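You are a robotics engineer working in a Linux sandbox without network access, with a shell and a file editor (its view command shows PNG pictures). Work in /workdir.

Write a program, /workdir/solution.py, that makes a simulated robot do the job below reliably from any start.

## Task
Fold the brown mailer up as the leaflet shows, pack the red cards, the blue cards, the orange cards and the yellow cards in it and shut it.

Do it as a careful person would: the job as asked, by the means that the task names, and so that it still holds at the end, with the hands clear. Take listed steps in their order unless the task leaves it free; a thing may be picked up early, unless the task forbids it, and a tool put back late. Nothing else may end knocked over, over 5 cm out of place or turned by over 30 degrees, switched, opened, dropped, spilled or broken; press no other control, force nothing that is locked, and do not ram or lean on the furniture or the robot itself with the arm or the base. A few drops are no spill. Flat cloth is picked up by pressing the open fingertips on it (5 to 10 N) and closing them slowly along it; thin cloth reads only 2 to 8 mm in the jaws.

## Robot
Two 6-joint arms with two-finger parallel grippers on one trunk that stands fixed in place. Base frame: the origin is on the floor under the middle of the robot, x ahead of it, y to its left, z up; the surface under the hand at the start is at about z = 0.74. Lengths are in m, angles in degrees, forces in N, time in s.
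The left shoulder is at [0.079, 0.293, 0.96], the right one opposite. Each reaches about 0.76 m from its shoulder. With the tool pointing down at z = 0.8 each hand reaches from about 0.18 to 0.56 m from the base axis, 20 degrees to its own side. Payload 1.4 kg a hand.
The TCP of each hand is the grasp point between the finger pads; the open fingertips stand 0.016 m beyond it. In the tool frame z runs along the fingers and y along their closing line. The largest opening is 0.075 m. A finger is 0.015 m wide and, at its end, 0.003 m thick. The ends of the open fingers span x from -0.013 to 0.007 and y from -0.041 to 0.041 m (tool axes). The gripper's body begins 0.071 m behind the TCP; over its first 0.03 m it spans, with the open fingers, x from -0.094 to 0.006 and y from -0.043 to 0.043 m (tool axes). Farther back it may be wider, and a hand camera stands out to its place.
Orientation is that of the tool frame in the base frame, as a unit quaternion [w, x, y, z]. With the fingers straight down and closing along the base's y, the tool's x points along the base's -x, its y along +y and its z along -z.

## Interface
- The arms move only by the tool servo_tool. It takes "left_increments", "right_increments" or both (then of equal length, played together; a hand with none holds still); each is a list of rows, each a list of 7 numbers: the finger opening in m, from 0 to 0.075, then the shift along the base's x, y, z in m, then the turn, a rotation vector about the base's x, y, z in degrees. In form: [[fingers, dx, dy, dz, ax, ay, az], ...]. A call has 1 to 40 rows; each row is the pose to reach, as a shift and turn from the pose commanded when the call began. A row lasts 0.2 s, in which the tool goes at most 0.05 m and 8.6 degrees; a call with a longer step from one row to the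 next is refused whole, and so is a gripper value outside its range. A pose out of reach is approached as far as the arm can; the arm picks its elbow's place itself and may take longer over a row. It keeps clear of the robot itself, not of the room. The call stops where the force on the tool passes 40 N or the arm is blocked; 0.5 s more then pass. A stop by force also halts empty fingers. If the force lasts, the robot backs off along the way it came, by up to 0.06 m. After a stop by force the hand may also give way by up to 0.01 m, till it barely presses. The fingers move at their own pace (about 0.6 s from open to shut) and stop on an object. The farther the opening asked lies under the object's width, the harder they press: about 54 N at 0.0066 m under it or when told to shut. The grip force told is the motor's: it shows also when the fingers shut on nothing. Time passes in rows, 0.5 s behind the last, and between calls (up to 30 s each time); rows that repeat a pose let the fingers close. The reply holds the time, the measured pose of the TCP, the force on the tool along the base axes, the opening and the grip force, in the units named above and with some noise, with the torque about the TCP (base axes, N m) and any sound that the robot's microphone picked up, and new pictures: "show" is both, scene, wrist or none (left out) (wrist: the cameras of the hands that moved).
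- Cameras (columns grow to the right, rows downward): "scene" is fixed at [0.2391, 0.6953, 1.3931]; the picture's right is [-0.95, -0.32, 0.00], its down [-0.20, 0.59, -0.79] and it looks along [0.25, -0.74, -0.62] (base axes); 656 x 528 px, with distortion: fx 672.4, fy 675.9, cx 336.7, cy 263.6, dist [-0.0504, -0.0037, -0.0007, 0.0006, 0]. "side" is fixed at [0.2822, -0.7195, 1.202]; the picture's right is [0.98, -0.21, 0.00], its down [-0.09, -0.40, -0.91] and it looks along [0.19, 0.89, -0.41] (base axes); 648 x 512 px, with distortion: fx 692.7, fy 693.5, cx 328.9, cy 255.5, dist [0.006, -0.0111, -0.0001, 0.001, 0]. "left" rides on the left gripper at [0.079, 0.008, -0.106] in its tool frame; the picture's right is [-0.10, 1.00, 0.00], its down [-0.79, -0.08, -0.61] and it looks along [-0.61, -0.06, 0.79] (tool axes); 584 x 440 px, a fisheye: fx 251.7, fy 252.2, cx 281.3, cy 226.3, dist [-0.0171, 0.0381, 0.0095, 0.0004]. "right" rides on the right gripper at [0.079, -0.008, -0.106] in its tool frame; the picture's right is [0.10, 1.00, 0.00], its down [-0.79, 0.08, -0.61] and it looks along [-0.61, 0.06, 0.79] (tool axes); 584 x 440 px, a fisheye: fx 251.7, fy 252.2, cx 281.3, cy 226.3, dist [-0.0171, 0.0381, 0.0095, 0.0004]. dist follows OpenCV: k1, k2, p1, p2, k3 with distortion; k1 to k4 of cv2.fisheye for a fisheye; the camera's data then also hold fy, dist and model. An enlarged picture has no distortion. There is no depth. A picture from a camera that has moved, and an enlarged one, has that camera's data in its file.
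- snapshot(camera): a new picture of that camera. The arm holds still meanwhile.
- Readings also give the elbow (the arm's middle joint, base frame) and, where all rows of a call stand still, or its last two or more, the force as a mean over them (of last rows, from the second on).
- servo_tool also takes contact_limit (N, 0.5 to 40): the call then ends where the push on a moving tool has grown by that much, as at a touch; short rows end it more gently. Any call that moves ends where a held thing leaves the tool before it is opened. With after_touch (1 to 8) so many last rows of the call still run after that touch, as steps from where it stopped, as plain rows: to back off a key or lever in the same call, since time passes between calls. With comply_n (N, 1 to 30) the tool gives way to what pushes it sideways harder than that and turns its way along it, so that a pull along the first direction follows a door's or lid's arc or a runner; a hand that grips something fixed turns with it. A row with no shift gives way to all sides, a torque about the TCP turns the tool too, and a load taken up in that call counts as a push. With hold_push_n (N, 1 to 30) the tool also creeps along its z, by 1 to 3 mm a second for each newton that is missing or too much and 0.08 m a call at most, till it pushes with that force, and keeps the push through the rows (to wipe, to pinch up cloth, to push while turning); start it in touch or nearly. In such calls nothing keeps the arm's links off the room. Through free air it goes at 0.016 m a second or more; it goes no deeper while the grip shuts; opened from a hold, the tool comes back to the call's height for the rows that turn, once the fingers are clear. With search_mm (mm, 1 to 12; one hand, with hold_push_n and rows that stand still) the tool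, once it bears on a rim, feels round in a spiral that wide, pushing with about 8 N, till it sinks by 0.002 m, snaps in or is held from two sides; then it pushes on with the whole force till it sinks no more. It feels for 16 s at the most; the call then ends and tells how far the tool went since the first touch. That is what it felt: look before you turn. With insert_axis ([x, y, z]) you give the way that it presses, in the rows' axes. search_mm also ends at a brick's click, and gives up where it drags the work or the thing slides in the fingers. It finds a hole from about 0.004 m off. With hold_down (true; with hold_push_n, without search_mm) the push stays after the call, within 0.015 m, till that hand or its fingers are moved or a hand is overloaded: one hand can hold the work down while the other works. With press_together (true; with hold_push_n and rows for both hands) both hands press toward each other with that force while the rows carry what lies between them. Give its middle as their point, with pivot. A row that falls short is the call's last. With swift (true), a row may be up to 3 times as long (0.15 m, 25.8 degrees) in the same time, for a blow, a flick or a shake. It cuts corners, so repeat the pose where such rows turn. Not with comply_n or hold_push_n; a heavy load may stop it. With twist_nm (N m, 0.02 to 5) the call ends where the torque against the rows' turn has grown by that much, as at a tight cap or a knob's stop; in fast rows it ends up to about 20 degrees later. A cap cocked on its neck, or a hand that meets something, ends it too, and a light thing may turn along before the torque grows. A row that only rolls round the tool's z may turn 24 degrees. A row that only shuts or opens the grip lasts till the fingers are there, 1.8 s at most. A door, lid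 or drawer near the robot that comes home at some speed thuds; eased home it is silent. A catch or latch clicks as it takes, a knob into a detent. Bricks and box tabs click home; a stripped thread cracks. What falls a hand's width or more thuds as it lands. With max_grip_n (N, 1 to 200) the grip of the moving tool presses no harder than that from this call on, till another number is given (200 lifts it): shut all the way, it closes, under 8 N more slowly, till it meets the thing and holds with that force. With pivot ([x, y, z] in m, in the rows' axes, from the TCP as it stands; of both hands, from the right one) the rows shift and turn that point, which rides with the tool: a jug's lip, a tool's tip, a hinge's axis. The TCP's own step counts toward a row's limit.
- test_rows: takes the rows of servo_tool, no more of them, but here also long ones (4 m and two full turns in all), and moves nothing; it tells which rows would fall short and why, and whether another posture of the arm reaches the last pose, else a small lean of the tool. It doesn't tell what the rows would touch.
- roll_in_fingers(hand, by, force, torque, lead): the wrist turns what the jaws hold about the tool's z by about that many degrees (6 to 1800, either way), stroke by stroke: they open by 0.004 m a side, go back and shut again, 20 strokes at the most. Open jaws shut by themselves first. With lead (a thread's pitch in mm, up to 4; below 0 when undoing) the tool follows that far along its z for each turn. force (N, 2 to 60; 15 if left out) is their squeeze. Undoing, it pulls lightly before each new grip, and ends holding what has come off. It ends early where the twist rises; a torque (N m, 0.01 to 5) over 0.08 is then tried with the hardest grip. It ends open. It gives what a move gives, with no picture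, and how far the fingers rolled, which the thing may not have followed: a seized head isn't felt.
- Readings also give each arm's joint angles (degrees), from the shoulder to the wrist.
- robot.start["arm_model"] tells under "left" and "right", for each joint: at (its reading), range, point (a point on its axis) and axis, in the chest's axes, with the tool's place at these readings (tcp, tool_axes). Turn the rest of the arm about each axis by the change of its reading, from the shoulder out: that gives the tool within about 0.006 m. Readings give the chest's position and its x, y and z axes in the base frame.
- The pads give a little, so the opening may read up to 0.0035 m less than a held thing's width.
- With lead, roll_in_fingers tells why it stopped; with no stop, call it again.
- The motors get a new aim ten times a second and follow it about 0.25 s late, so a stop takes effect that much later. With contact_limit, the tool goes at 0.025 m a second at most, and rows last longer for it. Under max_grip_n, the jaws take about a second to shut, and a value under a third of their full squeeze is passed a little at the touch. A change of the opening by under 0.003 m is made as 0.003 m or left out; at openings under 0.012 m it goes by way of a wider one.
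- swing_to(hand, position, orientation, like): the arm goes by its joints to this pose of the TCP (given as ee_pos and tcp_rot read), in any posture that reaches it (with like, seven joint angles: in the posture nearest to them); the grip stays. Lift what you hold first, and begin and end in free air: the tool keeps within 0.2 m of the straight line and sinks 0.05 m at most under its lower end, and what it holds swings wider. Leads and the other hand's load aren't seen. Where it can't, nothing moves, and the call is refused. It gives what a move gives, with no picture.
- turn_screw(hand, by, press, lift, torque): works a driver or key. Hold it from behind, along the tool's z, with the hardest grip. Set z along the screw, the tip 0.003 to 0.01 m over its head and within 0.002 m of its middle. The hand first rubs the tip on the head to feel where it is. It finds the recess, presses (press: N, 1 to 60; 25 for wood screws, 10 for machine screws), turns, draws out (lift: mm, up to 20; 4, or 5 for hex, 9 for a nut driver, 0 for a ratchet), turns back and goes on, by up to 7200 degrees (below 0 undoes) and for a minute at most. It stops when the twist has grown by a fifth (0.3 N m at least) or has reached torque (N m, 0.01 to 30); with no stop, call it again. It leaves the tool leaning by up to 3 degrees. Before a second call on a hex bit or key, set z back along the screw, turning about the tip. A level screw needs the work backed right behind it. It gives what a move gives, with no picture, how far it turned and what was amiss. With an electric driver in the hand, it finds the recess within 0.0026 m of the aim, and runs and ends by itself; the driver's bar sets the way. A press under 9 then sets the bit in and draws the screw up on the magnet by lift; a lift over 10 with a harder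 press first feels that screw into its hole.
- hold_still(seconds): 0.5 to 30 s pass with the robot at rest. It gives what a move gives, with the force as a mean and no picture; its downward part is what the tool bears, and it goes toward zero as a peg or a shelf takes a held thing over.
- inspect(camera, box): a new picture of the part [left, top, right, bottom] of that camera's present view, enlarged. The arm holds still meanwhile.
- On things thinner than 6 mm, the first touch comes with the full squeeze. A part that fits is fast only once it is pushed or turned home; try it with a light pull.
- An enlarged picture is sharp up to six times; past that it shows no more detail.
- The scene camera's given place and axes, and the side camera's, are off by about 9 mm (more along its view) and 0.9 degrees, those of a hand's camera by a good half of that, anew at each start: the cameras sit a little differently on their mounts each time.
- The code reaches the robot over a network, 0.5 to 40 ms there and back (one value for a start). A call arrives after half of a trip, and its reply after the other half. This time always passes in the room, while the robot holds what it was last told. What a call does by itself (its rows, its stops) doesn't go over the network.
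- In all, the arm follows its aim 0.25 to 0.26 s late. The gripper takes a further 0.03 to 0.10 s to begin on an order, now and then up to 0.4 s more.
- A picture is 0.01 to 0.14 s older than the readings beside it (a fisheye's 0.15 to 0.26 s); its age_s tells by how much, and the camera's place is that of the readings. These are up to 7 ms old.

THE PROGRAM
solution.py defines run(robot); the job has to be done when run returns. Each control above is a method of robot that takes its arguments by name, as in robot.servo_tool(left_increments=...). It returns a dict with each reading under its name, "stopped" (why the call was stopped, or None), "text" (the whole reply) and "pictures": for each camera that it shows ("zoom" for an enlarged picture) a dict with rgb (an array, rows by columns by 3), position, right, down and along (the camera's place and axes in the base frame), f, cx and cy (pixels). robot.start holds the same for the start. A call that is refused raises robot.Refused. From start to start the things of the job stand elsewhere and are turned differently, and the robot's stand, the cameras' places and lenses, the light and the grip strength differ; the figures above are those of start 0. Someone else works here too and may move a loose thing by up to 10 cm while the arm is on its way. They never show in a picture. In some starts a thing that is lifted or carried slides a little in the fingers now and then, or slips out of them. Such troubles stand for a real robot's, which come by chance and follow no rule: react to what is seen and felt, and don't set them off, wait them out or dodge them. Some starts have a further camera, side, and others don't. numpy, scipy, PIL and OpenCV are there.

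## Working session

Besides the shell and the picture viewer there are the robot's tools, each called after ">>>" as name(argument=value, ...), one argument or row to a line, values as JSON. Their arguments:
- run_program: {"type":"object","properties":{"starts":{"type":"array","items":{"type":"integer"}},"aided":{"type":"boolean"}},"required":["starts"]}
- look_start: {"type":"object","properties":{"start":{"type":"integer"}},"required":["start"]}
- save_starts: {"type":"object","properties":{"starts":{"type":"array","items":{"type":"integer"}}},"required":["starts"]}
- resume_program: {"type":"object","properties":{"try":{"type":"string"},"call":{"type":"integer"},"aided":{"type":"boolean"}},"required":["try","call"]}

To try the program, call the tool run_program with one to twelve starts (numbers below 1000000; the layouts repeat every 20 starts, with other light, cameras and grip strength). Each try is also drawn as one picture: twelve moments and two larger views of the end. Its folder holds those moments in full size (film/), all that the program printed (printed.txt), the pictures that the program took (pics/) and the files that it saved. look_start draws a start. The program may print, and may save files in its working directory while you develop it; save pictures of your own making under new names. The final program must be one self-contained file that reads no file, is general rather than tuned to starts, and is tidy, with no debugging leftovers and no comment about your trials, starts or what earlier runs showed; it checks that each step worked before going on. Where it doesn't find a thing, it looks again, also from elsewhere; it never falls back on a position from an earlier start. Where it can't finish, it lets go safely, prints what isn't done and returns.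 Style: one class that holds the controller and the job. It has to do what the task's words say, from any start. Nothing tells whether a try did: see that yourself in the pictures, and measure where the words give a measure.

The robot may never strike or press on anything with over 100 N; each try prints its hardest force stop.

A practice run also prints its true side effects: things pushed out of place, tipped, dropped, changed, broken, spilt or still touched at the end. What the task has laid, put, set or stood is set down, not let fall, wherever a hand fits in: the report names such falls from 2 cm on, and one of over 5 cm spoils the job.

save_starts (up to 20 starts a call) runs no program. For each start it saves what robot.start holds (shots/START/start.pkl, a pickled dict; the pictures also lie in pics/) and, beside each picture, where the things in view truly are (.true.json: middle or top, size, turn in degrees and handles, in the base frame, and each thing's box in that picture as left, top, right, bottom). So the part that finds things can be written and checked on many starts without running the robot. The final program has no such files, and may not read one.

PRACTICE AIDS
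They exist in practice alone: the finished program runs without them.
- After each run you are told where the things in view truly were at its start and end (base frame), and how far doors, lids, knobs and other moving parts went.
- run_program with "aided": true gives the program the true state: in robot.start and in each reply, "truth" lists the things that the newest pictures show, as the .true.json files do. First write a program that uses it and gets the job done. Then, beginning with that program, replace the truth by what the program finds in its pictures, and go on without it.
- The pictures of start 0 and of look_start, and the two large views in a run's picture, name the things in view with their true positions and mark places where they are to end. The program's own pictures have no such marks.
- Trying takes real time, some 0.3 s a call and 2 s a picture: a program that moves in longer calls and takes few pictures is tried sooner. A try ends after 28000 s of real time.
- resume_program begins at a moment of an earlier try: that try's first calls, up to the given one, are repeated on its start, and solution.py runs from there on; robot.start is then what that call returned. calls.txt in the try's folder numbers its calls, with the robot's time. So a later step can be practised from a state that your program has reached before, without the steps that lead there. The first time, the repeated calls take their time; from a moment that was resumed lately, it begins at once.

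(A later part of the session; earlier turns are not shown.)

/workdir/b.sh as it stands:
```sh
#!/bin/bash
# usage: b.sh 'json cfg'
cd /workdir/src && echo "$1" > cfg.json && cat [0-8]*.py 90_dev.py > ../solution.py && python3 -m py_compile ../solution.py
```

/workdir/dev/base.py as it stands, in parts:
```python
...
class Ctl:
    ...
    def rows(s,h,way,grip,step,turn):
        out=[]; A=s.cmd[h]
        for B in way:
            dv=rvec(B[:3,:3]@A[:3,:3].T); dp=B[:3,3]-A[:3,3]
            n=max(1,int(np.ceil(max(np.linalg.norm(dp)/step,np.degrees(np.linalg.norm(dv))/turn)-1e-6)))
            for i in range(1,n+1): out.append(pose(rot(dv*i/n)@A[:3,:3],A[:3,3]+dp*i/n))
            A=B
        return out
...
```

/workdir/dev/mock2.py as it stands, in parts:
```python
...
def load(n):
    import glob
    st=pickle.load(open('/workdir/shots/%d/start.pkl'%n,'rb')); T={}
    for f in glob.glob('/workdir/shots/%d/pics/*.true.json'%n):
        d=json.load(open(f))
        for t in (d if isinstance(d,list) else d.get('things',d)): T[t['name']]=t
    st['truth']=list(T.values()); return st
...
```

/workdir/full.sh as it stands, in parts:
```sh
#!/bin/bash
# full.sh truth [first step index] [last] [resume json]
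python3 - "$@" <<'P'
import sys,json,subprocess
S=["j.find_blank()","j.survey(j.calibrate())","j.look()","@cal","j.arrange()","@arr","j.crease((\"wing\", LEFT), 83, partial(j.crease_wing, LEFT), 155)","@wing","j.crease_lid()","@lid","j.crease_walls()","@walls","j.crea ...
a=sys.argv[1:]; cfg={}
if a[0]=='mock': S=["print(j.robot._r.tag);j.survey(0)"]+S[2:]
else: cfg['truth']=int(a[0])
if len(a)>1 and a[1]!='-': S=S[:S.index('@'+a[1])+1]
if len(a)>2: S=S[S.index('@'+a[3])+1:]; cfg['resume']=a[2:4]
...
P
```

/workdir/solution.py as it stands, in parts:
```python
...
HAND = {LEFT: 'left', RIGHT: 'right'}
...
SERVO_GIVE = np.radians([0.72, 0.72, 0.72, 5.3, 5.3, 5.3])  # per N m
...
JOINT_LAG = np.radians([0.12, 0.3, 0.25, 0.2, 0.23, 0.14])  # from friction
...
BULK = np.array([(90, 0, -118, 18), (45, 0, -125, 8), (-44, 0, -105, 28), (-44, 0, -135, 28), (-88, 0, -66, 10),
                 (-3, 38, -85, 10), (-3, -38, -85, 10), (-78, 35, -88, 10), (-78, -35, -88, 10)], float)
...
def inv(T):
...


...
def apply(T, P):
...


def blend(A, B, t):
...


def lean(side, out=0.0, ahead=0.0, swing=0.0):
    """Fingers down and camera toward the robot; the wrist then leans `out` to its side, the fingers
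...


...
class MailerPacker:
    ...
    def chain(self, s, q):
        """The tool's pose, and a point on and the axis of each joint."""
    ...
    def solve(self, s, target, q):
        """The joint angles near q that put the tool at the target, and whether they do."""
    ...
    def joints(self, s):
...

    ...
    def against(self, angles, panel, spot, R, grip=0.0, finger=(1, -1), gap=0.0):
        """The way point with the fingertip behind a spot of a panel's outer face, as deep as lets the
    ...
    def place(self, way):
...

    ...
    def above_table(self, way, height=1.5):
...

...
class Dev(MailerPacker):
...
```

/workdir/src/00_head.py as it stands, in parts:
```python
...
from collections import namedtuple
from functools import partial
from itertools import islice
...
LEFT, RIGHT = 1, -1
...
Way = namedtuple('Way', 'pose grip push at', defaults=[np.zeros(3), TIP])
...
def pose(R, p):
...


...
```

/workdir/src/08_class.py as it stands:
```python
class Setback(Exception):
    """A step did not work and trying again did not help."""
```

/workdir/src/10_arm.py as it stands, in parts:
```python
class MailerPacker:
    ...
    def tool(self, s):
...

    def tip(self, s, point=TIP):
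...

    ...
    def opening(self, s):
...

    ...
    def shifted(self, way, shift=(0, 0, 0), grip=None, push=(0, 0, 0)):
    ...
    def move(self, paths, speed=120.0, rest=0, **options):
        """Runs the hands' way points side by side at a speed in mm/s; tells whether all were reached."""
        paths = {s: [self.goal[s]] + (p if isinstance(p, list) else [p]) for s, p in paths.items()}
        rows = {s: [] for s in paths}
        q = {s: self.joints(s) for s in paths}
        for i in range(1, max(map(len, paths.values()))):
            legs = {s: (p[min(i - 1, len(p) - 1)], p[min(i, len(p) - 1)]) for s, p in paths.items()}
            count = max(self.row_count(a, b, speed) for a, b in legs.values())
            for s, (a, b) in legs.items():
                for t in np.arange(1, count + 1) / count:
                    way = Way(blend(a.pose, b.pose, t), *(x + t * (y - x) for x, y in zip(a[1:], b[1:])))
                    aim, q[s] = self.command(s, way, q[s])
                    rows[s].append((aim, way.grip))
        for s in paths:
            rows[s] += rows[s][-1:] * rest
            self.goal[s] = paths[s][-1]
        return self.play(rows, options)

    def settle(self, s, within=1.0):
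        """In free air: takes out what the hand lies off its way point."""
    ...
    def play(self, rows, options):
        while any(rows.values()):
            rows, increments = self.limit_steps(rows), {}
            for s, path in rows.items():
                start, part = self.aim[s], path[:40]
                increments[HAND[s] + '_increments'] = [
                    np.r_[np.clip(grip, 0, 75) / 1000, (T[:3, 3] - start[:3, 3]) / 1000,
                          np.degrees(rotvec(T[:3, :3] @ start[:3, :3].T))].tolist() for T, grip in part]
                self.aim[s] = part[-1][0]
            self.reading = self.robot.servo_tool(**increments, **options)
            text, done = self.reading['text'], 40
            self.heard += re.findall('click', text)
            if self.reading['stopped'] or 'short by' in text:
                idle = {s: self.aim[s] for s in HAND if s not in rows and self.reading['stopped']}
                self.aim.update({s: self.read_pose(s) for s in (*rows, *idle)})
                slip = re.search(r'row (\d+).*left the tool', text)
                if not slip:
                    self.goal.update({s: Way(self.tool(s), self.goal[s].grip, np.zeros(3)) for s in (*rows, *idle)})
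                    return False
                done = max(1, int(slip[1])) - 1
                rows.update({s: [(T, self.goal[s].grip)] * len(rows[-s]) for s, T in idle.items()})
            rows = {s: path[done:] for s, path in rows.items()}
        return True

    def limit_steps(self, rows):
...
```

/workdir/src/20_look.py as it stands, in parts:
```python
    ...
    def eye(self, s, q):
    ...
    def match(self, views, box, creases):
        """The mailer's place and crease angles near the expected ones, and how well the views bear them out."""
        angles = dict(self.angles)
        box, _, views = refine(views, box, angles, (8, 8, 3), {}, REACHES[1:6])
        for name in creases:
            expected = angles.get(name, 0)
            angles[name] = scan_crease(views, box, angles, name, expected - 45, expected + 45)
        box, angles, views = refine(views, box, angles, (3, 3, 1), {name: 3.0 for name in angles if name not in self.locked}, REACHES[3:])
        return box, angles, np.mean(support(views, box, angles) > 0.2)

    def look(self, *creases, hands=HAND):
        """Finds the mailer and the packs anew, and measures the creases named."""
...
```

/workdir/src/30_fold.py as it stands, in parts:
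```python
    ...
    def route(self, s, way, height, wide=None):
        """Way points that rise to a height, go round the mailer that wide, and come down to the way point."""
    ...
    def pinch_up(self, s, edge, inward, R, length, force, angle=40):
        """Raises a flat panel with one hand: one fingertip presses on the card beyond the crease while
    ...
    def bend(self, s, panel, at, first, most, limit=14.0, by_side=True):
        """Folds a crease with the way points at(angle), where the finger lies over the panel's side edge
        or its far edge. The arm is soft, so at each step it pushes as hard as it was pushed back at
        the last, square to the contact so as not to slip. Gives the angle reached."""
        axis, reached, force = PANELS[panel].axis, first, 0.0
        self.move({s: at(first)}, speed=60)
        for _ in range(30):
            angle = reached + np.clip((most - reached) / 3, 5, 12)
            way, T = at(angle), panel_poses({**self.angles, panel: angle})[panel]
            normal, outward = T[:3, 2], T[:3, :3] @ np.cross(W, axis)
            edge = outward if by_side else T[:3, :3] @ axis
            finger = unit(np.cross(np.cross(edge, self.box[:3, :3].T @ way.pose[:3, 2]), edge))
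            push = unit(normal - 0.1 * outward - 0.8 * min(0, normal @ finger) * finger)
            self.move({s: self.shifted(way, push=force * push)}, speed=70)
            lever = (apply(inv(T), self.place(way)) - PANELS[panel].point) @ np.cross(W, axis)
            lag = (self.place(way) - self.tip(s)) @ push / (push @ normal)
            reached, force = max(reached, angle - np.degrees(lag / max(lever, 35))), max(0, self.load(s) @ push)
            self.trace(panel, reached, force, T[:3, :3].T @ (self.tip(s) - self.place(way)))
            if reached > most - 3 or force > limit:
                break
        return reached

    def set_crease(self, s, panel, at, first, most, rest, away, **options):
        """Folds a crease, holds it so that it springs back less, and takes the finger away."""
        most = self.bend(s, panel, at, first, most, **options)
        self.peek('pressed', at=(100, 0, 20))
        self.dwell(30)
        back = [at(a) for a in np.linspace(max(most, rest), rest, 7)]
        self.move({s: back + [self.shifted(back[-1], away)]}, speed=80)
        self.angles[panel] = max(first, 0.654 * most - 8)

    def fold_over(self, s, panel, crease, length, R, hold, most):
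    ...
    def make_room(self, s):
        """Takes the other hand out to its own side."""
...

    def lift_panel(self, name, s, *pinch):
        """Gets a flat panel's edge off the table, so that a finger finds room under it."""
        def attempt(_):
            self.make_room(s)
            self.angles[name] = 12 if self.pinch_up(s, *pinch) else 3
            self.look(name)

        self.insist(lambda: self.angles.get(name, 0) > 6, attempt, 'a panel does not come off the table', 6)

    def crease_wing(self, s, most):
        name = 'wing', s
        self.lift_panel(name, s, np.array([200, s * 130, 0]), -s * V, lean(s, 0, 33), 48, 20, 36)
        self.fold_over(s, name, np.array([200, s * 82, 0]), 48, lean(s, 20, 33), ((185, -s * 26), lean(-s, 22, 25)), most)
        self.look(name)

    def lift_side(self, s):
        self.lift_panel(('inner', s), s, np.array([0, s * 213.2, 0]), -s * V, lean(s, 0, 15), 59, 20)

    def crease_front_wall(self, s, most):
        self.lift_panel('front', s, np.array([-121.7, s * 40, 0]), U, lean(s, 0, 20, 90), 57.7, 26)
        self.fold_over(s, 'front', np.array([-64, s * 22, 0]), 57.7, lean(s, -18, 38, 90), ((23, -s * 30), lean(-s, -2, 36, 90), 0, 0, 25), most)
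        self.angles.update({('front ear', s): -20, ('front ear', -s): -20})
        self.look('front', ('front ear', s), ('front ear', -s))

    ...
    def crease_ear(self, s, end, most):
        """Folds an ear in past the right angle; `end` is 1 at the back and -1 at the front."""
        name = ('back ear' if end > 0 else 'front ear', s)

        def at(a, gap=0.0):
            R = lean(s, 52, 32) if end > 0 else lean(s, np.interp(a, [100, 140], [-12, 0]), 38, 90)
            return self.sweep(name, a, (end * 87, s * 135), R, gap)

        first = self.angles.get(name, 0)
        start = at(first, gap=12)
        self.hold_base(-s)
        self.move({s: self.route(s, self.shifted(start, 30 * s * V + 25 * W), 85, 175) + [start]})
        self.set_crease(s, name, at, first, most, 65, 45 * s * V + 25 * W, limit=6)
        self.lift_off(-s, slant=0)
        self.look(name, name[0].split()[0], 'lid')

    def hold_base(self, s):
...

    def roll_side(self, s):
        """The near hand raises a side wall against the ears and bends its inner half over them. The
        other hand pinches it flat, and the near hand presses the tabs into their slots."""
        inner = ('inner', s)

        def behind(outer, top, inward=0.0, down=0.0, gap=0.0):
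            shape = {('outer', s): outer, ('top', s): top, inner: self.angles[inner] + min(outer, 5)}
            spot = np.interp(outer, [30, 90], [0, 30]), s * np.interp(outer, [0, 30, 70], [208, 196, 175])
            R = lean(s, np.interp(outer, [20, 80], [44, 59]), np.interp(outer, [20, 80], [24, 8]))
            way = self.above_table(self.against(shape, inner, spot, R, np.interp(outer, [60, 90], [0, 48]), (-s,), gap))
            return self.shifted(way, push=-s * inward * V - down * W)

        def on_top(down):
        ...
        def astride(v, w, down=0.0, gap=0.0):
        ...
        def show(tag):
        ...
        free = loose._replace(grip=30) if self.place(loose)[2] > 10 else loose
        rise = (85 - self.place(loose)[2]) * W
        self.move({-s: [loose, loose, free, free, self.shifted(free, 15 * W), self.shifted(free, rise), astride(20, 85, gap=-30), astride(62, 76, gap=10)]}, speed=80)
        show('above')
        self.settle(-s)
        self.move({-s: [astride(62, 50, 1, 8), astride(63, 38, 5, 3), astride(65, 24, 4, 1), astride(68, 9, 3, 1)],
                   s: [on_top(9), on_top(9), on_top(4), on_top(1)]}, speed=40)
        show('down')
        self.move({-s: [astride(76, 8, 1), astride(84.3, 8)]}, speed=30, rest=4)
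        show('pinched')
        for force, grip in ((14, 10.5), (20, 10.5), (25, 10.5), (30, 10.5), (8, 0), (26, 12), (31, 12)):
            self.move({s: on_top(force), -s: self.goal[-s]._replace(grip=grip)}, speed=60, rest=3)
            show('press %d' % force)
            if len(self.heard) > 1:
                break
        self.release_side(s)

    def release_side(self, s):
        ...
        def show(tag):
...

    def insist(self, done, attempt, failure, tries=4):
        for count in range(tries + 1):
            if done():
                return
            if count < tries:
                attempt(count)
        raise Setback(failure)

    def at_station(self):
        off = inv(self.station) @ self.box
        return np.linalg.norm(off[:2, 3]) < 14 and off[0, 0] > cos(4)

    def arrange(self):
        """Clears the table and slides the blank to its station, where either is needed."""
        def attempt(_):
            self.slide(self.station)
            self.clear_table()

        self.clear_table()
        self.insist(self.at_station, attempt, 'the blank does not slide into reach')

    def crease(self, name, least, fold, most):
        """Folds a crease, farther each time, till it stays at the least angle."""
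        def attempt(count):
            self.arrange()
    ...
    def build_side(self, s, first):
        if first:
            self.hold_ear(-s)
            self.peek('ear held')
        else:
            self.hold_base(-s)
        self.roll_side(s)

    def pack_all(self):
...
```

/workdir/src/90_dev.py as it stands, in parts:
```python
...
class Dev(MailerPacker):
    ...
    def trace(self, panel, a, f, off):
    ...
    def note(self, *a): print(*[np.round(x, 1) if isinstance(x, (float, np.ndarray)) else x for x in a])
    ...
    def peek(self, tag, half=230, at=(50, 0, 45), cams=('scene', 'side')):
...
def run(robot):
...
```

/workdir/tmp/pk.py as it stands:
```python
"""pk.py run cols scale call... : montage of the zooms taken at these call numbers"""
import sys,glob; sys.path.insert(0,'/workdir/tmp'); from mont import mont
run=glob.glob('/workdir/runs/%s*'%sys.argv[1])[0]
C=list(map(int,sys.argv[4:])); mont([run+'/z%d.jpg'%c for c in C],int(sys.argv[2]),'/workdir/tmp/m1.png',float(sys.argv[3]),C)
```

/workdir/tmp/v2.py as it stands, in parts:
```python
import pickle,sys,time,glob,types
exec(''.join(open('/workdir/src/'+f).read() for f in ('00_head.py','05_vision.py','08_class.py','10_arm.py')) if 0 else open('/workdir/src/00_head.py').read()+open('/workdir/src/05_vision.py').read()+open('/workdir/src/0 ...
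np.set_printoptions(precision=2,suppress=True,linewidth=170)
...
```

```bash
cd /workdir; cat dev/mock2.py; cat tmp/mockall.sh; python3 - <<'P'
import sys,pickle; sys.path.insert(0,'/workdir')
from solution import *
d,n=pickle.load(open('runs/086_start5/ck_side1.pkl','rb'))
j=Dev.__new__(Dev); j.__dict__.update(d)
print(j.reading['text'])
P
```

```text
"""usage: mock2.py start[,start..] [-v] ; dry-runs solution.py (dev build) without physics"""
import sys,io,contextlib,os,pickle,json
G={'__name__':'sol'}; exec(compile(open('/workdir/solution.py').read(),'solution.py','exec'),G); globals().update({k:v for k,v in G.items() if k!='__name__'})
G['DRIVE_GIVE'][:]=0; G['MOCK']=True
SP=np.array([(0,.09,0,-.118,.018),(0,.04,0,-.125,.007),(0,-.044,0,-.105,.028),(0,-.044,0,-.135,.028),(0,-.003,.038,-.085,.01),(0,-.003,-.038,-.085,.01),(0,-.078,.035,-.088,.01),(0,-.078,-.035,-.088,.01),(0,-.088,0,-.066,.01),(0,-.002,.02,-.06,.009),(0,-.002,-.02,-.06,.009),(0,-.003,0,.008,.007),(0,-.01,0,-.02,.013),(0,-.03,0,-.05,.02),(0,-.085,0,-.11,.013),
 (1,0,0,-.03,.028),(2,.04,0,-.07,.028),(2,.07,0,-.07,.03),(2,.04,0,-.03,.028),(2,0,0,0,.036),(3,0,0,-.06,.03),(3,0,0,-.12,.03),(3,0,0,-.18,.03)])*[1,1000,1000,1000,1000]
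def frame(z,x):
    z=unit(z); x=np.asarray(x,float); x=unit(x-z*(x@z)); return np.stack([x,np.cross(z,x),z],1)
def spheres(k,s,q,g=0):
    T,P,Ax=k.chain(s,q)
    if s<0: Ax=Ax*np.array([1,1,1,1,-1,-1])[:,None]
    F=[T,pose(frame(-Ax[5],-Ax[4]),P[5]),pose(frame(np.cross(Ax[4],Ax[3]),Ax[4]),P[3]),pose(frame(P[3]-P[2],Ax[3]),P[3])]
    return np.array([apply(F[int(p[0])],p[1:4]+np.array([0,(np.sign(p[2]) if i in (9,10) else 0)*g/2,0])) for i,p in enumerate(SP)])
def d_body(c):
    dx=c[:,0]-157; dz=np.maximum(790-c[:,2],c[:,2]-852); d=np.hypot(np.maximum(dx,0),np.maximum(dz,0))+np.minimum(np.maximum(dx,dz),0)-SP[:,4]; return d.min(),int(d.argmin())
def d_arms(a,b):
    d=np.linalg.norm(a[:,None]-b,axis=-1)-SP[:,4,None]-SP[:,4]; return d.min(),tuple(map(int,np.unravel_index(d.argmin(),d.shape)))
def d_table(c):
    d=c[:,2]-SP[:,4]-740; d[11:13]=1000; return d.min(),int(d.argmin())
import functools
@functools.lru_cache(200)
def hand_points(g):
    """points with radii, tool frame"""
    F=finger_points(g).reshape(4,-1,7,3)[:,::3].reshape(-1,3)
    B=np.array([(x,y,z) for x in np.linspace(-94,6,9) for y in np.linspace(-41,41,8) for z in (-64,-74,-84) if abs(y)>40 or x in(-94,6) or z==-64])
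    R=np.array([(x,k*(g/2+23),-60) for x in np.linspace(-92,3,8) for k in (1,-1)])
    P=np.vstack([F,B,R]); P=np.c_[P,np.zeros(len(P))]
    return np.vstack([P,SP[[0,2,3,14],1:],[(x,0,-124,6) for x in range(0,90,10)],[(-44,0,z,30) for z in (-160,-185)]])
def poly_dist(outline,Q):
    a=outline; d=np.roll(outline,-1,0)-a; t=np.clip(((Q[:,None,:2]-a)*d).sum(-1)/((d*d).sum(-1)+1e-9),0,1)
    e=np.linalg.norm(Q[:,None,:2]-a-t[...,None]*d,axis=-1).min(1); e[inside(outline,Q)]=0
    return np.hypot(e,Q[:,2])-1.5
def clearance(T,g,angles,skip=(),tipfree=0):
    H=hand_points(round(g)); H=H[H[:,2]<16-tipfree+.01]; P=apply(T,H[:,:3]); best=(99,None)
    for n,X in panel_poses(angles).items():
        if n is None or n in skip or abs(X[2,2]-1)<1e-3 and abs(X[2,3])<1: continue
        Q=apply(inv(X),P); near=np.abs(Q[:,2])-H[:,3]<best[0]
        if not near.any(): continue
        d=poly_dist(PANELS[n].outline,Q[near])-H[near,3]; i=d.argmin()
        if d[i]<best[0]: best=(d[i],(n,tuple(H[near][i,:3].round().astype(int).tolist())))
    return best
def d_panels(job,T,g): return clearance(inv(job.box)@T,g,job.angles)
class Mock:
    class Refused(Exception): pass
    def __init__(m,start,tag=''):
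        m.start=start; m.k=MailerPacker(m); m.q={s:m.k.joints(s) for s in HAND}; m.T={s:m.k.read_pose(s) for s in HAND}; m.g={s:start[HAND[s]+'_grip_width'] for s in HAND}; m.t=0; m.n=0; m.tag=tag; m.bad=[]; m.held={}
    def reply(m):
        r=dict(stopped=None,text='t: 0',t=round(m.t,1),pictures=dict(m.start['pictures'],zoom=m.start['pictures']['scene']),truth=[])
        for s,h in HAND.items():
            T=m.T[s] if s not in m.held else m.held[s]; q=Rotation.from_matrix(T[:3,:3]).as_quat(); r[h+'_ee_pos']=(T[:3,3]/1000).tolist(); r[h+'_tcp_rot']=[q[3],*q[:3]]; r[h+'_wrist_force']=[0,0,0]; r[h+'_grip_width']=.066 if abs(m.g[s]-.02)<1e-6 else m.g[s]; r[h+'_finger_force']=0
            r[h+'_joint angles']=list(np.insert(np.degrees(m.q[s]),2,0))
        return r
    def servo_tool(m,**kw):
        m.n+=1; R={s:kw[h+'_increments'] for s,h in HAND.items() if h+'_increments' in kw}; T0=dict(m.T); worst={}
        def note(k,v,x):
            if k not in worst or v<worst[k][0]: worst[k]=(round(float(v)),x)
        f=sys._getframe()
        while f and f.f_code.co_name!='move': f=f.f_back
        job,speed=(f.f_locals['self'],f.f_locals['speed']) if f else (None,0)
        pushing={s:any(np.abs(w.push).max()>0 for w in f.f_locals['paths'][s]) for s in R} if f else {}
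        for s in R:
            m.held.pop(s,None)
            if f and np.abs(job.goal[s].push).max()>0: m.held[s]=job.goal[s].pose
        N=len(next(iter(R.values())))
        for i in range(N):
            m.t+=0.2
            for s,rows in R.items():
                r=rows[i]; m.g[s]=r[0]; m.T[s]=pose(rot(np.radians(r[4:]))@T0[s][:3,:3],T0[s][:3,3]+1000*np.array(r[1:4])); m.q[s],ok=m.k.solve(s,m.T[s],m.q[s]); lim=m.k.arm[s]['range']; mg=np.degrees(np.minimum(m.q[s]-lim[:,0],lim[:,1]-m.q[s]))
                mg[2]-=13
                if not ok or mg.min()<5: note('ik '+HAND[s],mg.min() if ok else -99,('%d/%d'%(i,N),'j%d'%(mg.argmin()+1)))
            c={s:spheres(m.k,s,m.q[s],1000*m.g[s]) for s in HAND}
            for s in R:
                for n,f in (('body',d_body),('table',d_table)):
                    d,j=f(c[s])
                    if d<(28 if n=='body' else -999 if pushing.get(s) else 5): note(n+' '+HAND[s],d,('%d/%d'%(i,N),j))
            for s in R:
                if speed>=100 and not pushing[s]:
                    d,j=d_panels(job,m.T[s],1000*m.g[s])
                    if d<4: note('card '+HAND[s],d,('%d/%d'%(i,N),j))
            d,j=d_arms(c[1],c[-1])
            for s,Th in m.held.items():
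                if s not in R:
                    d2,j2=d_arms(spheres(m.k,s,m.k.solve(s,Th,m.q[s])[0],1000*m.g[s]),c[-s])
                    if d2<d: d,j=d2,j2+('held',)
            if d<22: note('arms',d,('%d/%d'%(i,N),j))
        m.t+=0.5
        if worst:
            f=sys._getframe(); where=[]
            while f:
                if f.f_code.co_filename=='solution.py' and f.f_code.co_name not in('g','play','move','run'): where.append('%s:%d'%(f.f_code.co_name,f.f_lineno))
                f=f.f_back
            m.bad.append(worst); print('!!',m.tag,'call',m.n,where[::-1],worst,file=sys.stderr)
        return m.reply()
    def other(m,**kw): m.n+=1; return m.reply()
    snapshot=inspect=hold_still=test_rows=other
def load(n):
    import glob
    st=pickle.load(open('/workdir/shots/%d/start.pkl'%n,'rb')); T={}
    for f in glob.glob('/workdir/shots/%d/pics/*.true.json'%n):
        d=json.load(open(f))
        for t in (d if isinstance(d,list) else d.get('things',d)): T[t['name']]=t
    st['truth']=list(T.values()); return st
if __name__=='__main__':
    os.chdir('/workdir/tmp'); G['CFG'].pop('resume',None); G['CFG'].pop('cal',None); G['CFG']['steps']=G['CFG'].get('before',[])+G['CFG']['steps']
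    for n in (range(20) if sys.argv[1]=='all' else map(int,sys.argv[1].split(','))):
        m=Mock(load(n),n)
        with contextlib.redirect_stdout(io.StringIO()) as o: G['run'](m)
        if '-v' in sys.argv: print(o.getvalue())
    print('dry run done: %d calls %.0f s'%(m.n,m.t))
cd /workdir
python3 dev/mock2.py ${1:-0,1,2,3,4,5,6,7,8,9} -v > tmp/a.txt 2>&1 & python3 dev/mock2.py ${2:-10,11,12,13,14,15,16,17,18,19} -v > tmp/b.txt 2>&1; wait
cat tmp/a.txt tmp/b.txt | grep -v '^pick\|^$\|^opening\|^!!\|^pinch\|^dry' | tr '\n' ';' | sed 's/END t [0-9]*;/\n/g; s/  */ /g; s/\.[0-9]*//g' | cut -c1-600; grep -h '^!!' tmp/a.txt tmp/b.txt | grep -v "'park:" | cut -c1-200 | head -20
t: 930.5
left_ee_pos: [0.3674, 0.1545, 0.9029]
left_tcp_rot: [0.197, 0.407, 0.887, -0.092]
left_wrist_force: [0.6, -0.7, 1.2]
left_ft_torque: [0.06, 0.0, 0.03]
left_grip_width: 0.0745
left_finger_force: 0.0
left_joint angles: [22.9, 5.6, 0.0, 117.3, 34.5, 79.0, -24.1]
left_elbow: [0.1021, 0.2819, 1.2231]
right_ee_pos: [0.3684, -0.1892, 0.9045]
right_tcp_rot: [0.203, -0.413, 0.884, 0.084]
right_wrist_force: [1.3, -0.2, 0.1]
right_ft_torque: [0.0, 0.05, -0.01]
right_grip_width: 0.0725
right_finger_force: 0.0
right_joint angles: [17.3, 2.8, 0.0, 119.9, 35.1, 77.6, -30.3]
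right_elbow: [0.0911, -0.2902, 1.224]
left joints allow a turn about the tool's z of: [90.0, -150.0]
right joints allow a turn about the tool's z of: [160.0, -90.0]
chest position: [-0.0002, 0.0, 0.9602]
chest axes: [[1.0, 0.0, 0.0], [0.0, 1.0, 0.0], [0.0, 0.0, 1.0]]
```

```bash
cd /workdir; cat > tmp/sing.py <<'P'
import sys,pickle; sys.path.insert(0,'/workdir')
from solution import *
d,n=pickle.load(open('runs/086_start5/ck_side1.pkl','rb'))
j=Dev.__new__(Dev); j.__dict__.update(d); self=j
def amp(s,q):
    T,P,A=j.chain(s,q); J=np.c_[np.cross(A,T[:3,3]-P)/1000,A]; M=np.linalg.inv(J)[:3]*(JOINT_LAG/SERVO_GIVE)
    sg=np.array([[1-2*((k>>i)&1) for i in range(6)] for k in range(64)]); return np.linalg.norm(sg@M.T,axis=1).max()
print(np.degrees(j.arm[1]['range']))
for s in HAND:
    inner=('inner',s); q=j.joints(s); j.angles[inner]=10
    print(amp(s,q))
    for out,ah in ((44,24),(44,14),(44,32),(36,24),(52,24)):
        way=self.above_table(self.against({inner:10},inner,(0,s*208),lean(s,out,ah),0,(-s,),0))
        for t in np.linspace(0,1,8): q,ok=j.solve(s,blend(j.chain(s,q)[0],way.pose,t),q)
        print(s,out,ah,j.place(way),np.degrees(q),ok,amp(s,q), (apply(way.pose,BULK[:,:3])[:,2]-BULK[:,3]-740))
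P
python3 tmp/sing.py; python3 tmp/pk.py 086 3 0.62 580 581 589 590 2>/dev/null || ls runs/086_start5/z5[89]*
```

```text
[[-148.  173.]
 [ -88.  118.]
 [   2.  175.]
 [ -88.   88.]
 [   2.  178.]
 [-118.  118.]]
3.129888418157823
1 44 24 [ -0.  209.1   3.6] [ -3.   33.8 140.6 -23.1  48.6  16.8] True 3.101230828970863 [ 48.   75.8  68.6  88.4  73.9  35.1  87.9  61.1 109.7]
1 44 14 [  0.  209.    2.9] [ -3.1  36.8 128.3  -0.6  46.4   7.8] True 3.1578533745003425 [ 63.7  86.4  68.   88.9  66.4  38.5  91.3  55.7 104.3]
1 44 32 [  0.  209.3   4.2] [ -2.4  34.3 149.1 -42.4  51.7  23.8] True 3.276823386837774 [ 34.   65.4  67.2  85.5  78.1  30.9  83.7  63.4 112.1]
1 36 24 [ -0.  209.6   3.6] [  0.8  29.5 140.9 -19.1  57.4  16.2] True 3.0784137999563943 [ 55.5  85.5  80.  102.2  83.7  47.4  92.1  76.1 117.2]
1 52 24 [  0.  208.9   3.6] [ -6.4  38.8 139.6 -27.3  40.   18.1] True 3.122674657479061 [ 39.2  64.4  55.4  72.3  62.5  22.   81.8  44.8 100. ]
3.112767343331816
-1 44 24 [   0.  -209.1    3.6] [-11.9  33.  140.6 -16.7  45.6   8.5] True 3.155582443100669 [ 48.   75.8  68.6  88.4  73.9  87.9  35.1 109.7  61.1]
-1 44 14 [   0.  -209.     2.9] [-11.2  36.6 128.2   5.5  45.1  -0.4] True 3.2010022071814226 [ 63.7  86.4  68.   88.9  66.4  91.3  38.5 104.3  55.7]
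-1 44 32 [  -0.  -209.3    4.2] [-11.9  33.1 149.5 -36.5  47.3  15.9] True 3.2856136218618963 [ 34.   65.4  67.2  85.5  78.1  83.7  30.9 112.1  63.4]
-1 36 24 [  -0.  -209.6    3.6] [ -8.   28.5 141.9 -15.1  54.4   9. ] True 3.119507000906001 [ 55.5  85.5  80.  102.2  83.7  92.1  47.4 117.2  76.1]
-1 52 24 [  -0.  -208.9    3.6] [-15.2  38.1 138.7 -17.9  37.1   8.3] True 3.2107263620989355 [ 39.2  64.4  55.4  72.3  62.5  81.8  22.  100.   44.8]
```

```bash
cd /workdir; cat > src/x1.txt <<'P'
self=j; s=LEFT; inner=('inner',s)
def behind(outer, top, gap=0.0):
    shape = {('outer', s): outer, ('top', s): top, inner: self.angles[inner] + min(outer, 5)}
    return self.above_table(self.against(shape, inner, (0, s*208), lean(s, 44, 24), 0, (-s,), gap))
def st(): print(j.robot.n, j.reading['left_wrist_force'], j.reading['left_ft_torque'], j.reading['right_wrist_force'], j.tip(s), j.load(s), j.reading['left_elbow'], j.reading['left_joint angles'])
j.hold_base(RIGHT); st()
self.move({s: self.route(s, self.shifted(behind(0, 0, gap=2), 22 * s * V + 6 * W), 85, 200)}); st()
j.peek('wait', half=300, at=(0,200,60))
self.move({s: behind(0,0)}, speed=60); st()
j.peek('in', half=300, at=(0,200,60))
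P
./b.sh '{"truth":2,"resume":["086_start5","side1"],"steps":["<x1.txt"]}'
```

```text
(no output)
```

>>> resume_program(
  try="086_start5",
  call=581,
  aided=true,
)

```text
start 5: the program ran to its end; ended at 942 s after 8 calls; force stops 0; side effects: mailer is still touched; picture: runs/087_start5/film.png
truly, at the start (base frame, m): brown mailer middle [0.296, 0.005, 0.741], turned -88.0 degrees; red cards middle [0.421, 0.218, 0.749], turned 1.0 degrees; brown mailer inside top [0.3, 0.005, 0.743], turned -88.0 degrees; blue cards middle [0.458, -0.214, 0.749], turned -128.0 degrees; orange cards middle [0.586, 0.201, 0.749], turned 42.0 degrees; yellow cards middle [0.581, -0.212, 0.749], turned 127.0 degrees; pink ticket roll middle [0.31, -0.432, 0.755], turned -15.0 degrees; pink ticket roll middle [0.238, -0.433, 0.755], turned -65.0 degrees; pink ticket roll middle [0.372, -0.388, 0.755], turned 10.0 degrees; pink ticket roll middle [0.306, -0.358, 0.755], turned -40.0 degrees; pink ticket roll middle [0.234, -0.36, 0.755], turned -90.0 degrees; peg stand middle [0.497, -0.39, 0.767], turned -90.0 degrees; brown mailer left inner wall middle [0.291, 0.192, 0.741], turned to 0.0 degrees (shut 90.0, open 0.0); brown mailer right inner wall middle [0.301, -0.182, 0.741], turned to 0.0 degrees (shut 90.0, open 0.0); brown mailer left wall top middle [0.292, 0.16, 0.741], turned to 0.0 degrees (shut 90.0, open 0.0); brown mailer right wall top middle [0.3, -0.15, 0.741], turned to 0.0 degrees (shut 90.0, open 0.0)
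truly, at the end (base frame, m): brown mailer middle [0.383, -0.02, 0.741], turned -91.0 degrees; red cards middle [0.5, 0.22, 0.749], turned 16.0 degrees; brown mailer inside top [0.387, -0.02, 0.743], turned -91.0 degrees; blue cards middle [0.496, -0.261, 0.749], turned -30.0 degrees; orange cards middle [0.586, 0.201, 0.749], turned 42.0 degrees; yellow cards middle [0.581, -0.212, 0.749], turned 127.0 degrees; brown mailer left inner wall middle [0.385, 0.167, 0.747], turned to 10.3 degrees (shut 90.0, open 0.0); brown mailer right inner wall middle [0.382, -0.106, 0.771], turned to 85.6 degrees (shut 90.0, open 0.0); brown mailer right front ear middle [0.345, -0.109, 0.77], turned to 89.5 degrees (shut 90.0, open 0.0); brown mailer right outer wall middle [0.382, -0.113, 0.771], turned to 89.5 degrees (shut 90.0, open 0.0); brown mailer front wall middle [0.318, -0.019, 0.77], turned to 88.0 degrees (shut 90.0, open 0.0); brown mailer right wall top middle [0.382, -0.11, 0.799], turned to 93.7 degrees (shut 90.0, open 0.0); brown mailer right back ear middle [0.419, -0.11, 0.771], turned to 89.5 degrees (shut 90.0, open 0.0); brown mailer left wall top middle [0.385, 0.135, 0.742], turned to 0.6 degrees (shut 90.0, open 0.0); brown mailer back wall middle [0.448, -0.02, 0.771], turned to 87.3 degrees (shut 90.0, open 0.0); brown mailer left outer wall middle [0.385, 0.103, 0.742], turned to 0.0 degrees (shut 90.0, open 0.0)
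truly, parts that move: brown mailer left inner wall turns from 90 (shut) to 0 (open) degrees: 0 at the start, 0 to 10.4 on the way, 10.3 at the end; brown mailer right inner wall turns from 90 (shut) to 0 (open) degrees: 0 at the start, 0 to 109 on the way, 85.6 at the end; brown mailer left wall top turns from 90 (shut) to 0 (open) degrees: 0 at the start, 0 to 0.8 on the way, 0.6 at the end; brown mailer right wall top turns from 90 (shut) to 0 (open) degrees: 0 at the start, -0.4 to 98.3 on the way, 93.7 at the end; brown mailer right front ear turns from 90 (shut) to 0 (open) degrees: 89.1 at the start, 89 to 89.6 on the way, 89.5 at the end; brown mailer left front ear turns from 90 (shut) to 0 (open) degrees: 86.6 at the start, 86.2 to 86.6 on the way, 86.2 at the end; brown mailer right back ear turns from 90 (shut) to 0 (open) degrees: 90.3 at the start, 89.5 to 90.3 on the way, 89.5 at the end; brown mailer left back ear turns from 90 (shut) to 0 (open) degrees: 87.3 at the start, 86.1 to 91.3 on the way, 87.1 at the end
583 [-0.9, -0.4, 0.3] [0.0, 0.03, 0.02] [0.9, 0.4, 20.2] [-13.6 167.2 146.2] [-0.6  0.1  1.4] [0.1019, 0.2817, 1.2231] [22.9, 5.6, 0.0, 117.5, 34.3, 79.0, -24.1]
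584 [0.1, 0.9, 1.5] [0.02, 0.06, -0.01] [0.1, 0.0, 19.9] [ -1.4 232.6   8. ] [ 0.2 -0.3  0.2] [0.225, 0.3238, 1.18] [-8.2, 33.7, 0.0, 137.8, -15.8, 46.6, 11.4]
#586 t940 wait:  off [-0. -0.] 0.0 tilt 0
587 [-0.4, 7.5, 2.7] [-0.05, 0.04, -0.05] [-0.4, 0.8, 20.0] [ -0.2 216.1   3.6] [ 2.6 -5.  -4. ] [0.2301, 0.3149, 1.1771] [-5.0, 34.9, 0.0, 139.1, -21.2, 48.0, 16.7]
#589 t942 in:  off [-0. -0.] 0.0 tilt 0
END t 942
```

```bash
cd /workdir; python3 - <<'P'
p='src/10_arm.py'; t=open(p).read()
t=t.replace('''"""Runs the hands' way points side by side at a speed in mm/s; tells whether all were reached."""''','''"""Runs the hands' way points side by side at a speed in mm/s."""''')
t=t.replace("        return self.play(rows, options)","        self.play(rows, options)")
t=t.replace('''for s in (*rows, *idle)})
                    return False
''','''for s in (*rows, *idle)})
                    raise Setback(self.reading['stopped'] or 'a pose is out of reach')
''')
t=t.replace('''            rows = {s: path[done:] for s, path in rows.items()}
        return True
''','''            rows = {s: path[done:] for s, path in rows.items()}
''')
open(p,'w').write(t)

p='src/20_look.py'; t=open(p).read()
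t=t.replace("expected - 45, expected + 45)","expected - max(45, expected), expected + 45)")
open(p,'w').write(t)

p='src/30_fold.py'; t=open(p).read()
t=t.replace('''            self.trace(panel, reached''','''            self.angles[panel] = max(first, 0.654 * reached - 8)
            self.trace(panel, reached''')
t=t.replace('''        self.angles[panel] = max(first, 0.654 * most - 8)
''','')
old=t[t.index("    def lift_panel(self"):t.index("    def crease_wing(self")]
new='''    def lift_panel(self, name, least, s, *pinch):
        """Gets a flat panel's edge off the table, so that a finger finds room under it."""
        def attempt(_):
            self.arrange()
            self.make_room(s)
            self.angles[name] = 12 if self.pinch_up(s, *pinch) else 3
            self.look(name)

        self.insist(lambda: self.angles.get(name, 0) > least, attempt, 'a panel does not come off the table', 5)

'''
t=t.replace(old,new)
t=t.replace("self.lift_panel(name, s, np.array([200","self.lift_panel(name, 6, s, np.array([200")
t=t.replace("self.lift_panel(('inner', s), s, np.array([0, s * 213.2, 0]), -s * V, lean(s, 0, 15), 59, 20)","self.lift_panel(('inner', s), 10, s, np.array([0, s * 213.2, 0]), -s * V, lean(s, 0, 15), 59, 20, 48)")
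t=t.replace("self.lift_panel('front', s,","self.lift_panel('front', 6, s,")
t=t.replace('''        for s in HAND:
            self.arrange()
            self.lift_side(s)
''','''        for s in HAND:
            self.lift_side(s)
''')
t=t.replace("np.interp(outer, [20, 80], [24, 8]))","8)")
t=t.replace("np.interp(outer, [60, 90], [0, 48]), (-s,), gap))\n            return self.shifted(way, push=-s * inward * V - down * W)","np.interp(outer, [60, 90], [0, 48]), (-s,), gap), 2)\n            return self.shifted(way, push=inward * (skew * U - s * V) - down * W)")
t=t.replace("    def roll_side(self, s):","    def roll_side(self, s, skew):")
t=t.replace('''        self.move({s: self.route(s, self.shifted(behind(0, 0, gap=2), 22 * s * V + 6 * W), 85, 200)})
''','''        self.move({s: self.route(s, self.shifted(behind(0, 0), 18 * s * V + 6 * W), 85, 200) + [self.shifted(behind(0, 0), 12 * s * V)]})
        self.settle(s)
''')
old=t[t.index("        self.move({-s: [astride(76, 8, 1), astride(84.3"):t.index("        self.release_side(s)\n")]
new='''        self.move({-s: [astride(76, 8, 1), astride(85.8, 8)]}, speed=30)
        for force, grip in ((3, 0), (16, 0), (20, 12), (26, 12), (31, 12)) * 3:
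            self.move({s: on_top(force), -s: self.goal[-s]._replace(grip=grip)}, speed=60, rest=3)
            show('press %d' % force)
            if len(self.heard) > 1:
                break
'''
t=t.replace(old,new)
t=t.replace('''            self.peek('ear held')
        else:
            self.hold_base(-s)
        self.roll_side(s)
''','''        else:
            self.hold_base(-s)
        self.roll_side(s, 0.2 * first)
''')
old=t[t.index("    def insist(self"):t.index("    def at_station")]
new='''    def insist(self, done, attempt, failure, tries=4):
        for count in range(tries):
            if done():
                return
            try:
                attempt(count)
            except Stopped as stop:
                self.note('STOPPED', stop)
                self.back_off()
                self.look(*(name for name in self.angles if name not in self.locked))
        if not done():
            raise Setback(failure)

    def back_off(self):
        """Lets go, and draws the hands back along their fingers and up."""
        for _ in range(3):
            loose = {s: Way(self.tool(s), min(75, self.opening(s) + 12), np.zeros(3)) for s in HAND}
            back = {s: way._replace(pose=way.pose @ pose(np.eye(3), -35 * W)) for s, way in loose.items()}
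            with suppress(Stopped):
                self.move(loose, speed=80, rest=3, max_grip_n=200)
                self.move({s: [way, self.shifted(way, max(0, 120 - self.place(way)[2]) * W)] for s, way in back.items()}, speed=60)
                return

'''
t=t.replace(old,new)
open(p,'w').write(t)
p='src/10_arm.py'; t=open(p).read()
t=t.replace("raise Setback(self.reading['stopped']","raise Stopped(self.reading['stopped']")
open(p,'w').write(t)
p='src/08_class.py'; t=open(p).read()
t=t.replace('''did not help."""
''','''did not help."""


class Stopped(Setback):
    """A move ended before its last way point."""
''')
open(p,'w').write(t)
p='src/00_head.py'; t=open(p).read()
t=t.replace("from functools import partial","from contextlib import suppress\nfrom functools import partial")
open(p,'w').write(t)
P
./full.sh 2 end 086_start5 side1; python3 - <<'P'
import json,subprocess
c=json.load(open('/workdir/src/cfg.json')); c['steps'].insert(0,'j.angles["inner",LEFT]=9; j.lift_side(LEFT)'); subprocess.run(['./b.sh',json.dumps(c)],cwd='/workdir')
P
```

```text
(no output)
```

>>> resume_program(
  try="086_start5",
  call=581,
  aided=true,
)

```text
start 5: the program ran to its end; ended at 1395 s after 309 calls; force stops 0; side effects: none; picture: runs/088_start5/film.png
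truly, at the start (base frame, m): brown mailer middle [0.296, 0.005, 0.741], turned -88.0 degrees; red cards middle [0.421, 0.218, 0.749], turned 1.0 degrees; brown mailer inside top [0.3, 0.005, 0.743], turned -88.0 degrees; blue cards middle [0.458, -0.214, 0.749], turned -128.0 degrees; orange cards middle [0.586, 0.201, 0.749], turned 42.0 degrees; yellow cards middle [0.581, -0.212, 0.749], turned 127.0 degrees; pink ticket roll middle [0.31, -0.432, 0.755], turned -15.0 degrees; pink ticket roll middle [0.238, -0.433, 0.755], turned -65.0 degrees; pink ticket roll middle [0.372, -0.388, 0.755], turned 10.0 degrees; pink ticket roll middle [0.306, -0.358, 0.755], turned -40.0 degrees; pink ticket roll middle [0.234, -0.36, 0.755], turned -90.0 degrees; peg stand middle [0.497, -0.39, 0.767], turned -90.0 degrees; brown mailer left inner wall middle [0.291, 0.192, 0.741], turned to 0.0 degrees (shut 90.0, open 0.0); brown mailer right inner wall middle [0.301, -0.182, 0.741], turned to 0.0 degrees (shut 90.0, open 0.0); brown mailer left wall top middle [0.292, 0.16, 0.741], turned to 0.0 degrees (shut 90.0, open 0.0); brown mailer right wall top middle [0.3, -0.15, 0.741], turned to 0.0 degrees (shut 90.0, open 0.0)
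truly, at the end (base frame, m): brown mailer middle [0.403, -0.015, 0.741], turned -111.0 degrees; red cards middle [0.447, 0.01, 0.752], turned -21.0 degrees; brown mailer inside top [0.407, -0.016, 0.743], turned -111.0 degrees; blue cards middle [0.422, -0.062, 0.752], turned -20.0 degrees; orange cards middle [0.395, 0.031, 0.752], turned -21.0 degrees; yellow cards middle [0.366, -0.044, 0.752], turned 159.0 degrees; brown mailer right lid wing middle [0.376, -0.09, 0.827], turned to 96.5 degrees (shut 90.0, open 0.0); brown mailer left lid wing middle [0.433, 0.059, 0.827], turned to 96.0 degrees (shut 90.0, open 0.0); brown mailer right wall top middle [0.371, -0.099, 0.799], turned to 91.2 degrees (shut 90.0, open 0.0); brown mailer left wall top middle [0.436, 0.069, 0.8], turned to 80.7 degrees (shut 90.0, open 0.0); brown mailer left front ear middle [0.402, 0.082, 0.77], turned to 89.6 degrees (shut 90.0, open 0.0); brown mailer right outer wall middle [0.37, -0.102, 0.771], turned to 89.5 degrees (shut 90.0, open 0.0); brown mailer right inner wall middle [0.372, -0.095, 0.771], turned to 88.1 degrees (shut 90.0, open 0.0); brown mailer tuck flap middle [0.364, 0.0, 0.862], turned to 101.0 degrees (shut 90.0, open 0.0); brown mailer left outer wall middle [0.437, 0.072, 0.771], turned to 89.6 degrees (shut 90.0, open 0.0); brown mailer left inner wall middle [0.434, 0.066, 0.772], turned to 98.5 degrees (shut 90.0, open 0.0)
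truly, parts that move: brown mailer left inner wall turns from 90 (shut) to 0 (open) degrees: 0 at the start, 0 to 139.4 on the way, 98.5 at the end; brown mailer right inner wall turns from 90 (shut) to 0 (open) degrees: 0 at the start, 0 to 88.1 on the way, 88.1 at the end; brown mailer left wall top turns from 90 (shut) to 0 (open) degrees: 0 at the start, -0.3 to 84.5 on the way, 80.7 at the end; brown mailer right wall top turns from 90 (shut) to 0 (open) degrees: 0 at the start, 0 to 95 on the way, 91.2 at the end; brown mailer right outer wall turns from 90 (shut) to 0 (open) degrees: 89.5 at the start, 89.5 to 90.4 on the way, 89.5 at the end; brown mailer left front ear turns from 90 (shut) to 0 (open) degrees: 86.2 at the start, 86.2 to 92.7 on the way, 89.6 at the end; brown mailer right front ear turns from 90 (shut) to 0 (open) degrees: 89.5 at the start, 89.5 to 90.1 on the way, 89.6 at the end; brown mailer right back ear turns from 90 (shut) to 0 (open) degrees: 89.5 at the start, 89.5 to 90.2 on the way, 89.6 at the end
738 ['right hand out of reach, approached as far as the arm can: row 3 (row 3: joint 4 at its end (1 is at the shoulder); short by 0.008 m and 0.0 degrees)']
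NOTE 740 ['right hand out of reach, approached as far as the arm can: row 2 (row 2: joint 4 at its end (1 is at the shoulder); short by 0.014 m and 0.0 degrees)']
NOTE 742 ['right hand out of reach, approached as far as the arm can: row 1 (row 1: joint 4 at its end (1 is at the shoulder); short by 0.006 m and 1.0 degrees)']
#748 look 0.40 at [422. -23.] 4 err [-2.5  1.3] 0.3 wL 96(+1) flap 102 wR 97(+1) lid -76
pick orange 1 22 [ 2.7 -2.4]
opening 44.8
opening 44.8
inside ('red', [35.0, 38.0], 0) ('blue', [35.0, -42.0], 0) ('orange', [-25.0, 39.0], 0)
#772 look 0.38 at [424. -25.] 4 err [-1.5 -0. ] 0.5 
pick yellow -1 22 [0.6 0.5]
opening 44.8
opening 44.8
inside ('red', [36.0, 42.0], 1) ('blue', [36.0, -38.0], -1) ('orange', [-24.0, 42.0], 0) ('yellow', [-26.0, -40.0], -1)
#796 look 0.39 at [427. -23.] 4 err [0.9 1.1] 0.3 
== checkpoint packed call 796
  B lid -65/0.0(-2,-2) -55/0.3(-4,-3) -44=-48/0.7(-5,-3) -32/0.9(-7,-3) -19/0.8(-7,-3) -7=-9/0.9(-9,-6) 7/0.6(-2,-2) 14/0.6(-1,-2) 20=20/0.6(0,-2) 25/0.9(0,-2) 28/1.9(-0,-2)
#819 t1235 raised: flap 104 lid 27 off [1.3 1.4] 0.6 tilt 0
#827 look 0.39 at [397. -20.] -22 err [ 1.2 -2.7] -0.3 lid 6
#837 look 0.45 at [397. -16.] -22 err [-0.5  1. ] -0.2 lid 5(+1)
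  B lid 11/0.4(0,-2) 23/0.5(0,-2) 34=34/1.2(-1,-2) 47/2.0(0,-2) 60/2.5(1,-6) 66=65/4.3(-0,-4) 67/9.8(-3,-2)
#849 t1267 pressed:  off [ 0.1 -0.1] -0.0 tilt 0
#856 look 0.41 at [397. -16.] -21 err [-0.6  1.7] 0.0 flap 101(+1) lid 17(-0)
[-29.6  -3.4  98.5] [-27.6   5.3 105.8] [ 0.  -0.2 -1.9] []
#860 t1312 bent in: flap 116 lid 59 off [0.1 0.2] 0.1 tilt 0
[-35.8  -4.7  76.4] [-35.7   5.3  81.2] [ 1.5  0.7 -3.6] []
#863 t1314 entered: flap 112 lid 74 off [0.1 0.2] 0.1 tilt 0
[-45.8  -4.2  82. ] [-49.3   5.3  87.3] [-1.7  0.3 -2.5] []
#866 t1316 let go: flap 101 lid 72 off [0.1 0.2] 0.1 tilt 0
[-48.2  -5.6  60.8] [-52.8   5.3  66. ] [-0.8  0.9 -5.3] []
#869 t1318 press 5: lid 91 off [0.1 0.2] 0.1 tilt 0
[-48.2  -6.4  59.8] [-52.8   5.3  66. ] [-0.7  0.9 -9.3] []
#872 t1320 press 9:  off [0.1 0.2] 0.1 tilt 0
[-47.9  -8.   58.4] [-52.8   5.3  66. ] [ -0.5   0.8 -14.3] []
#875 t1321 press 14:  off [0.1 0.2] 0.1 tilt 0
#879 t1358 shut: lid 47 off [0. 0.] 0.0 tilt 0
#882 t1388 later:  off [-0.2 -0.1] -0.0 tilt 0
#890 look 0.45 at [397. -16.] -21 err [0.  0.9] 0.1 lid 48
== checkpoint end call 890
END t 1394
```

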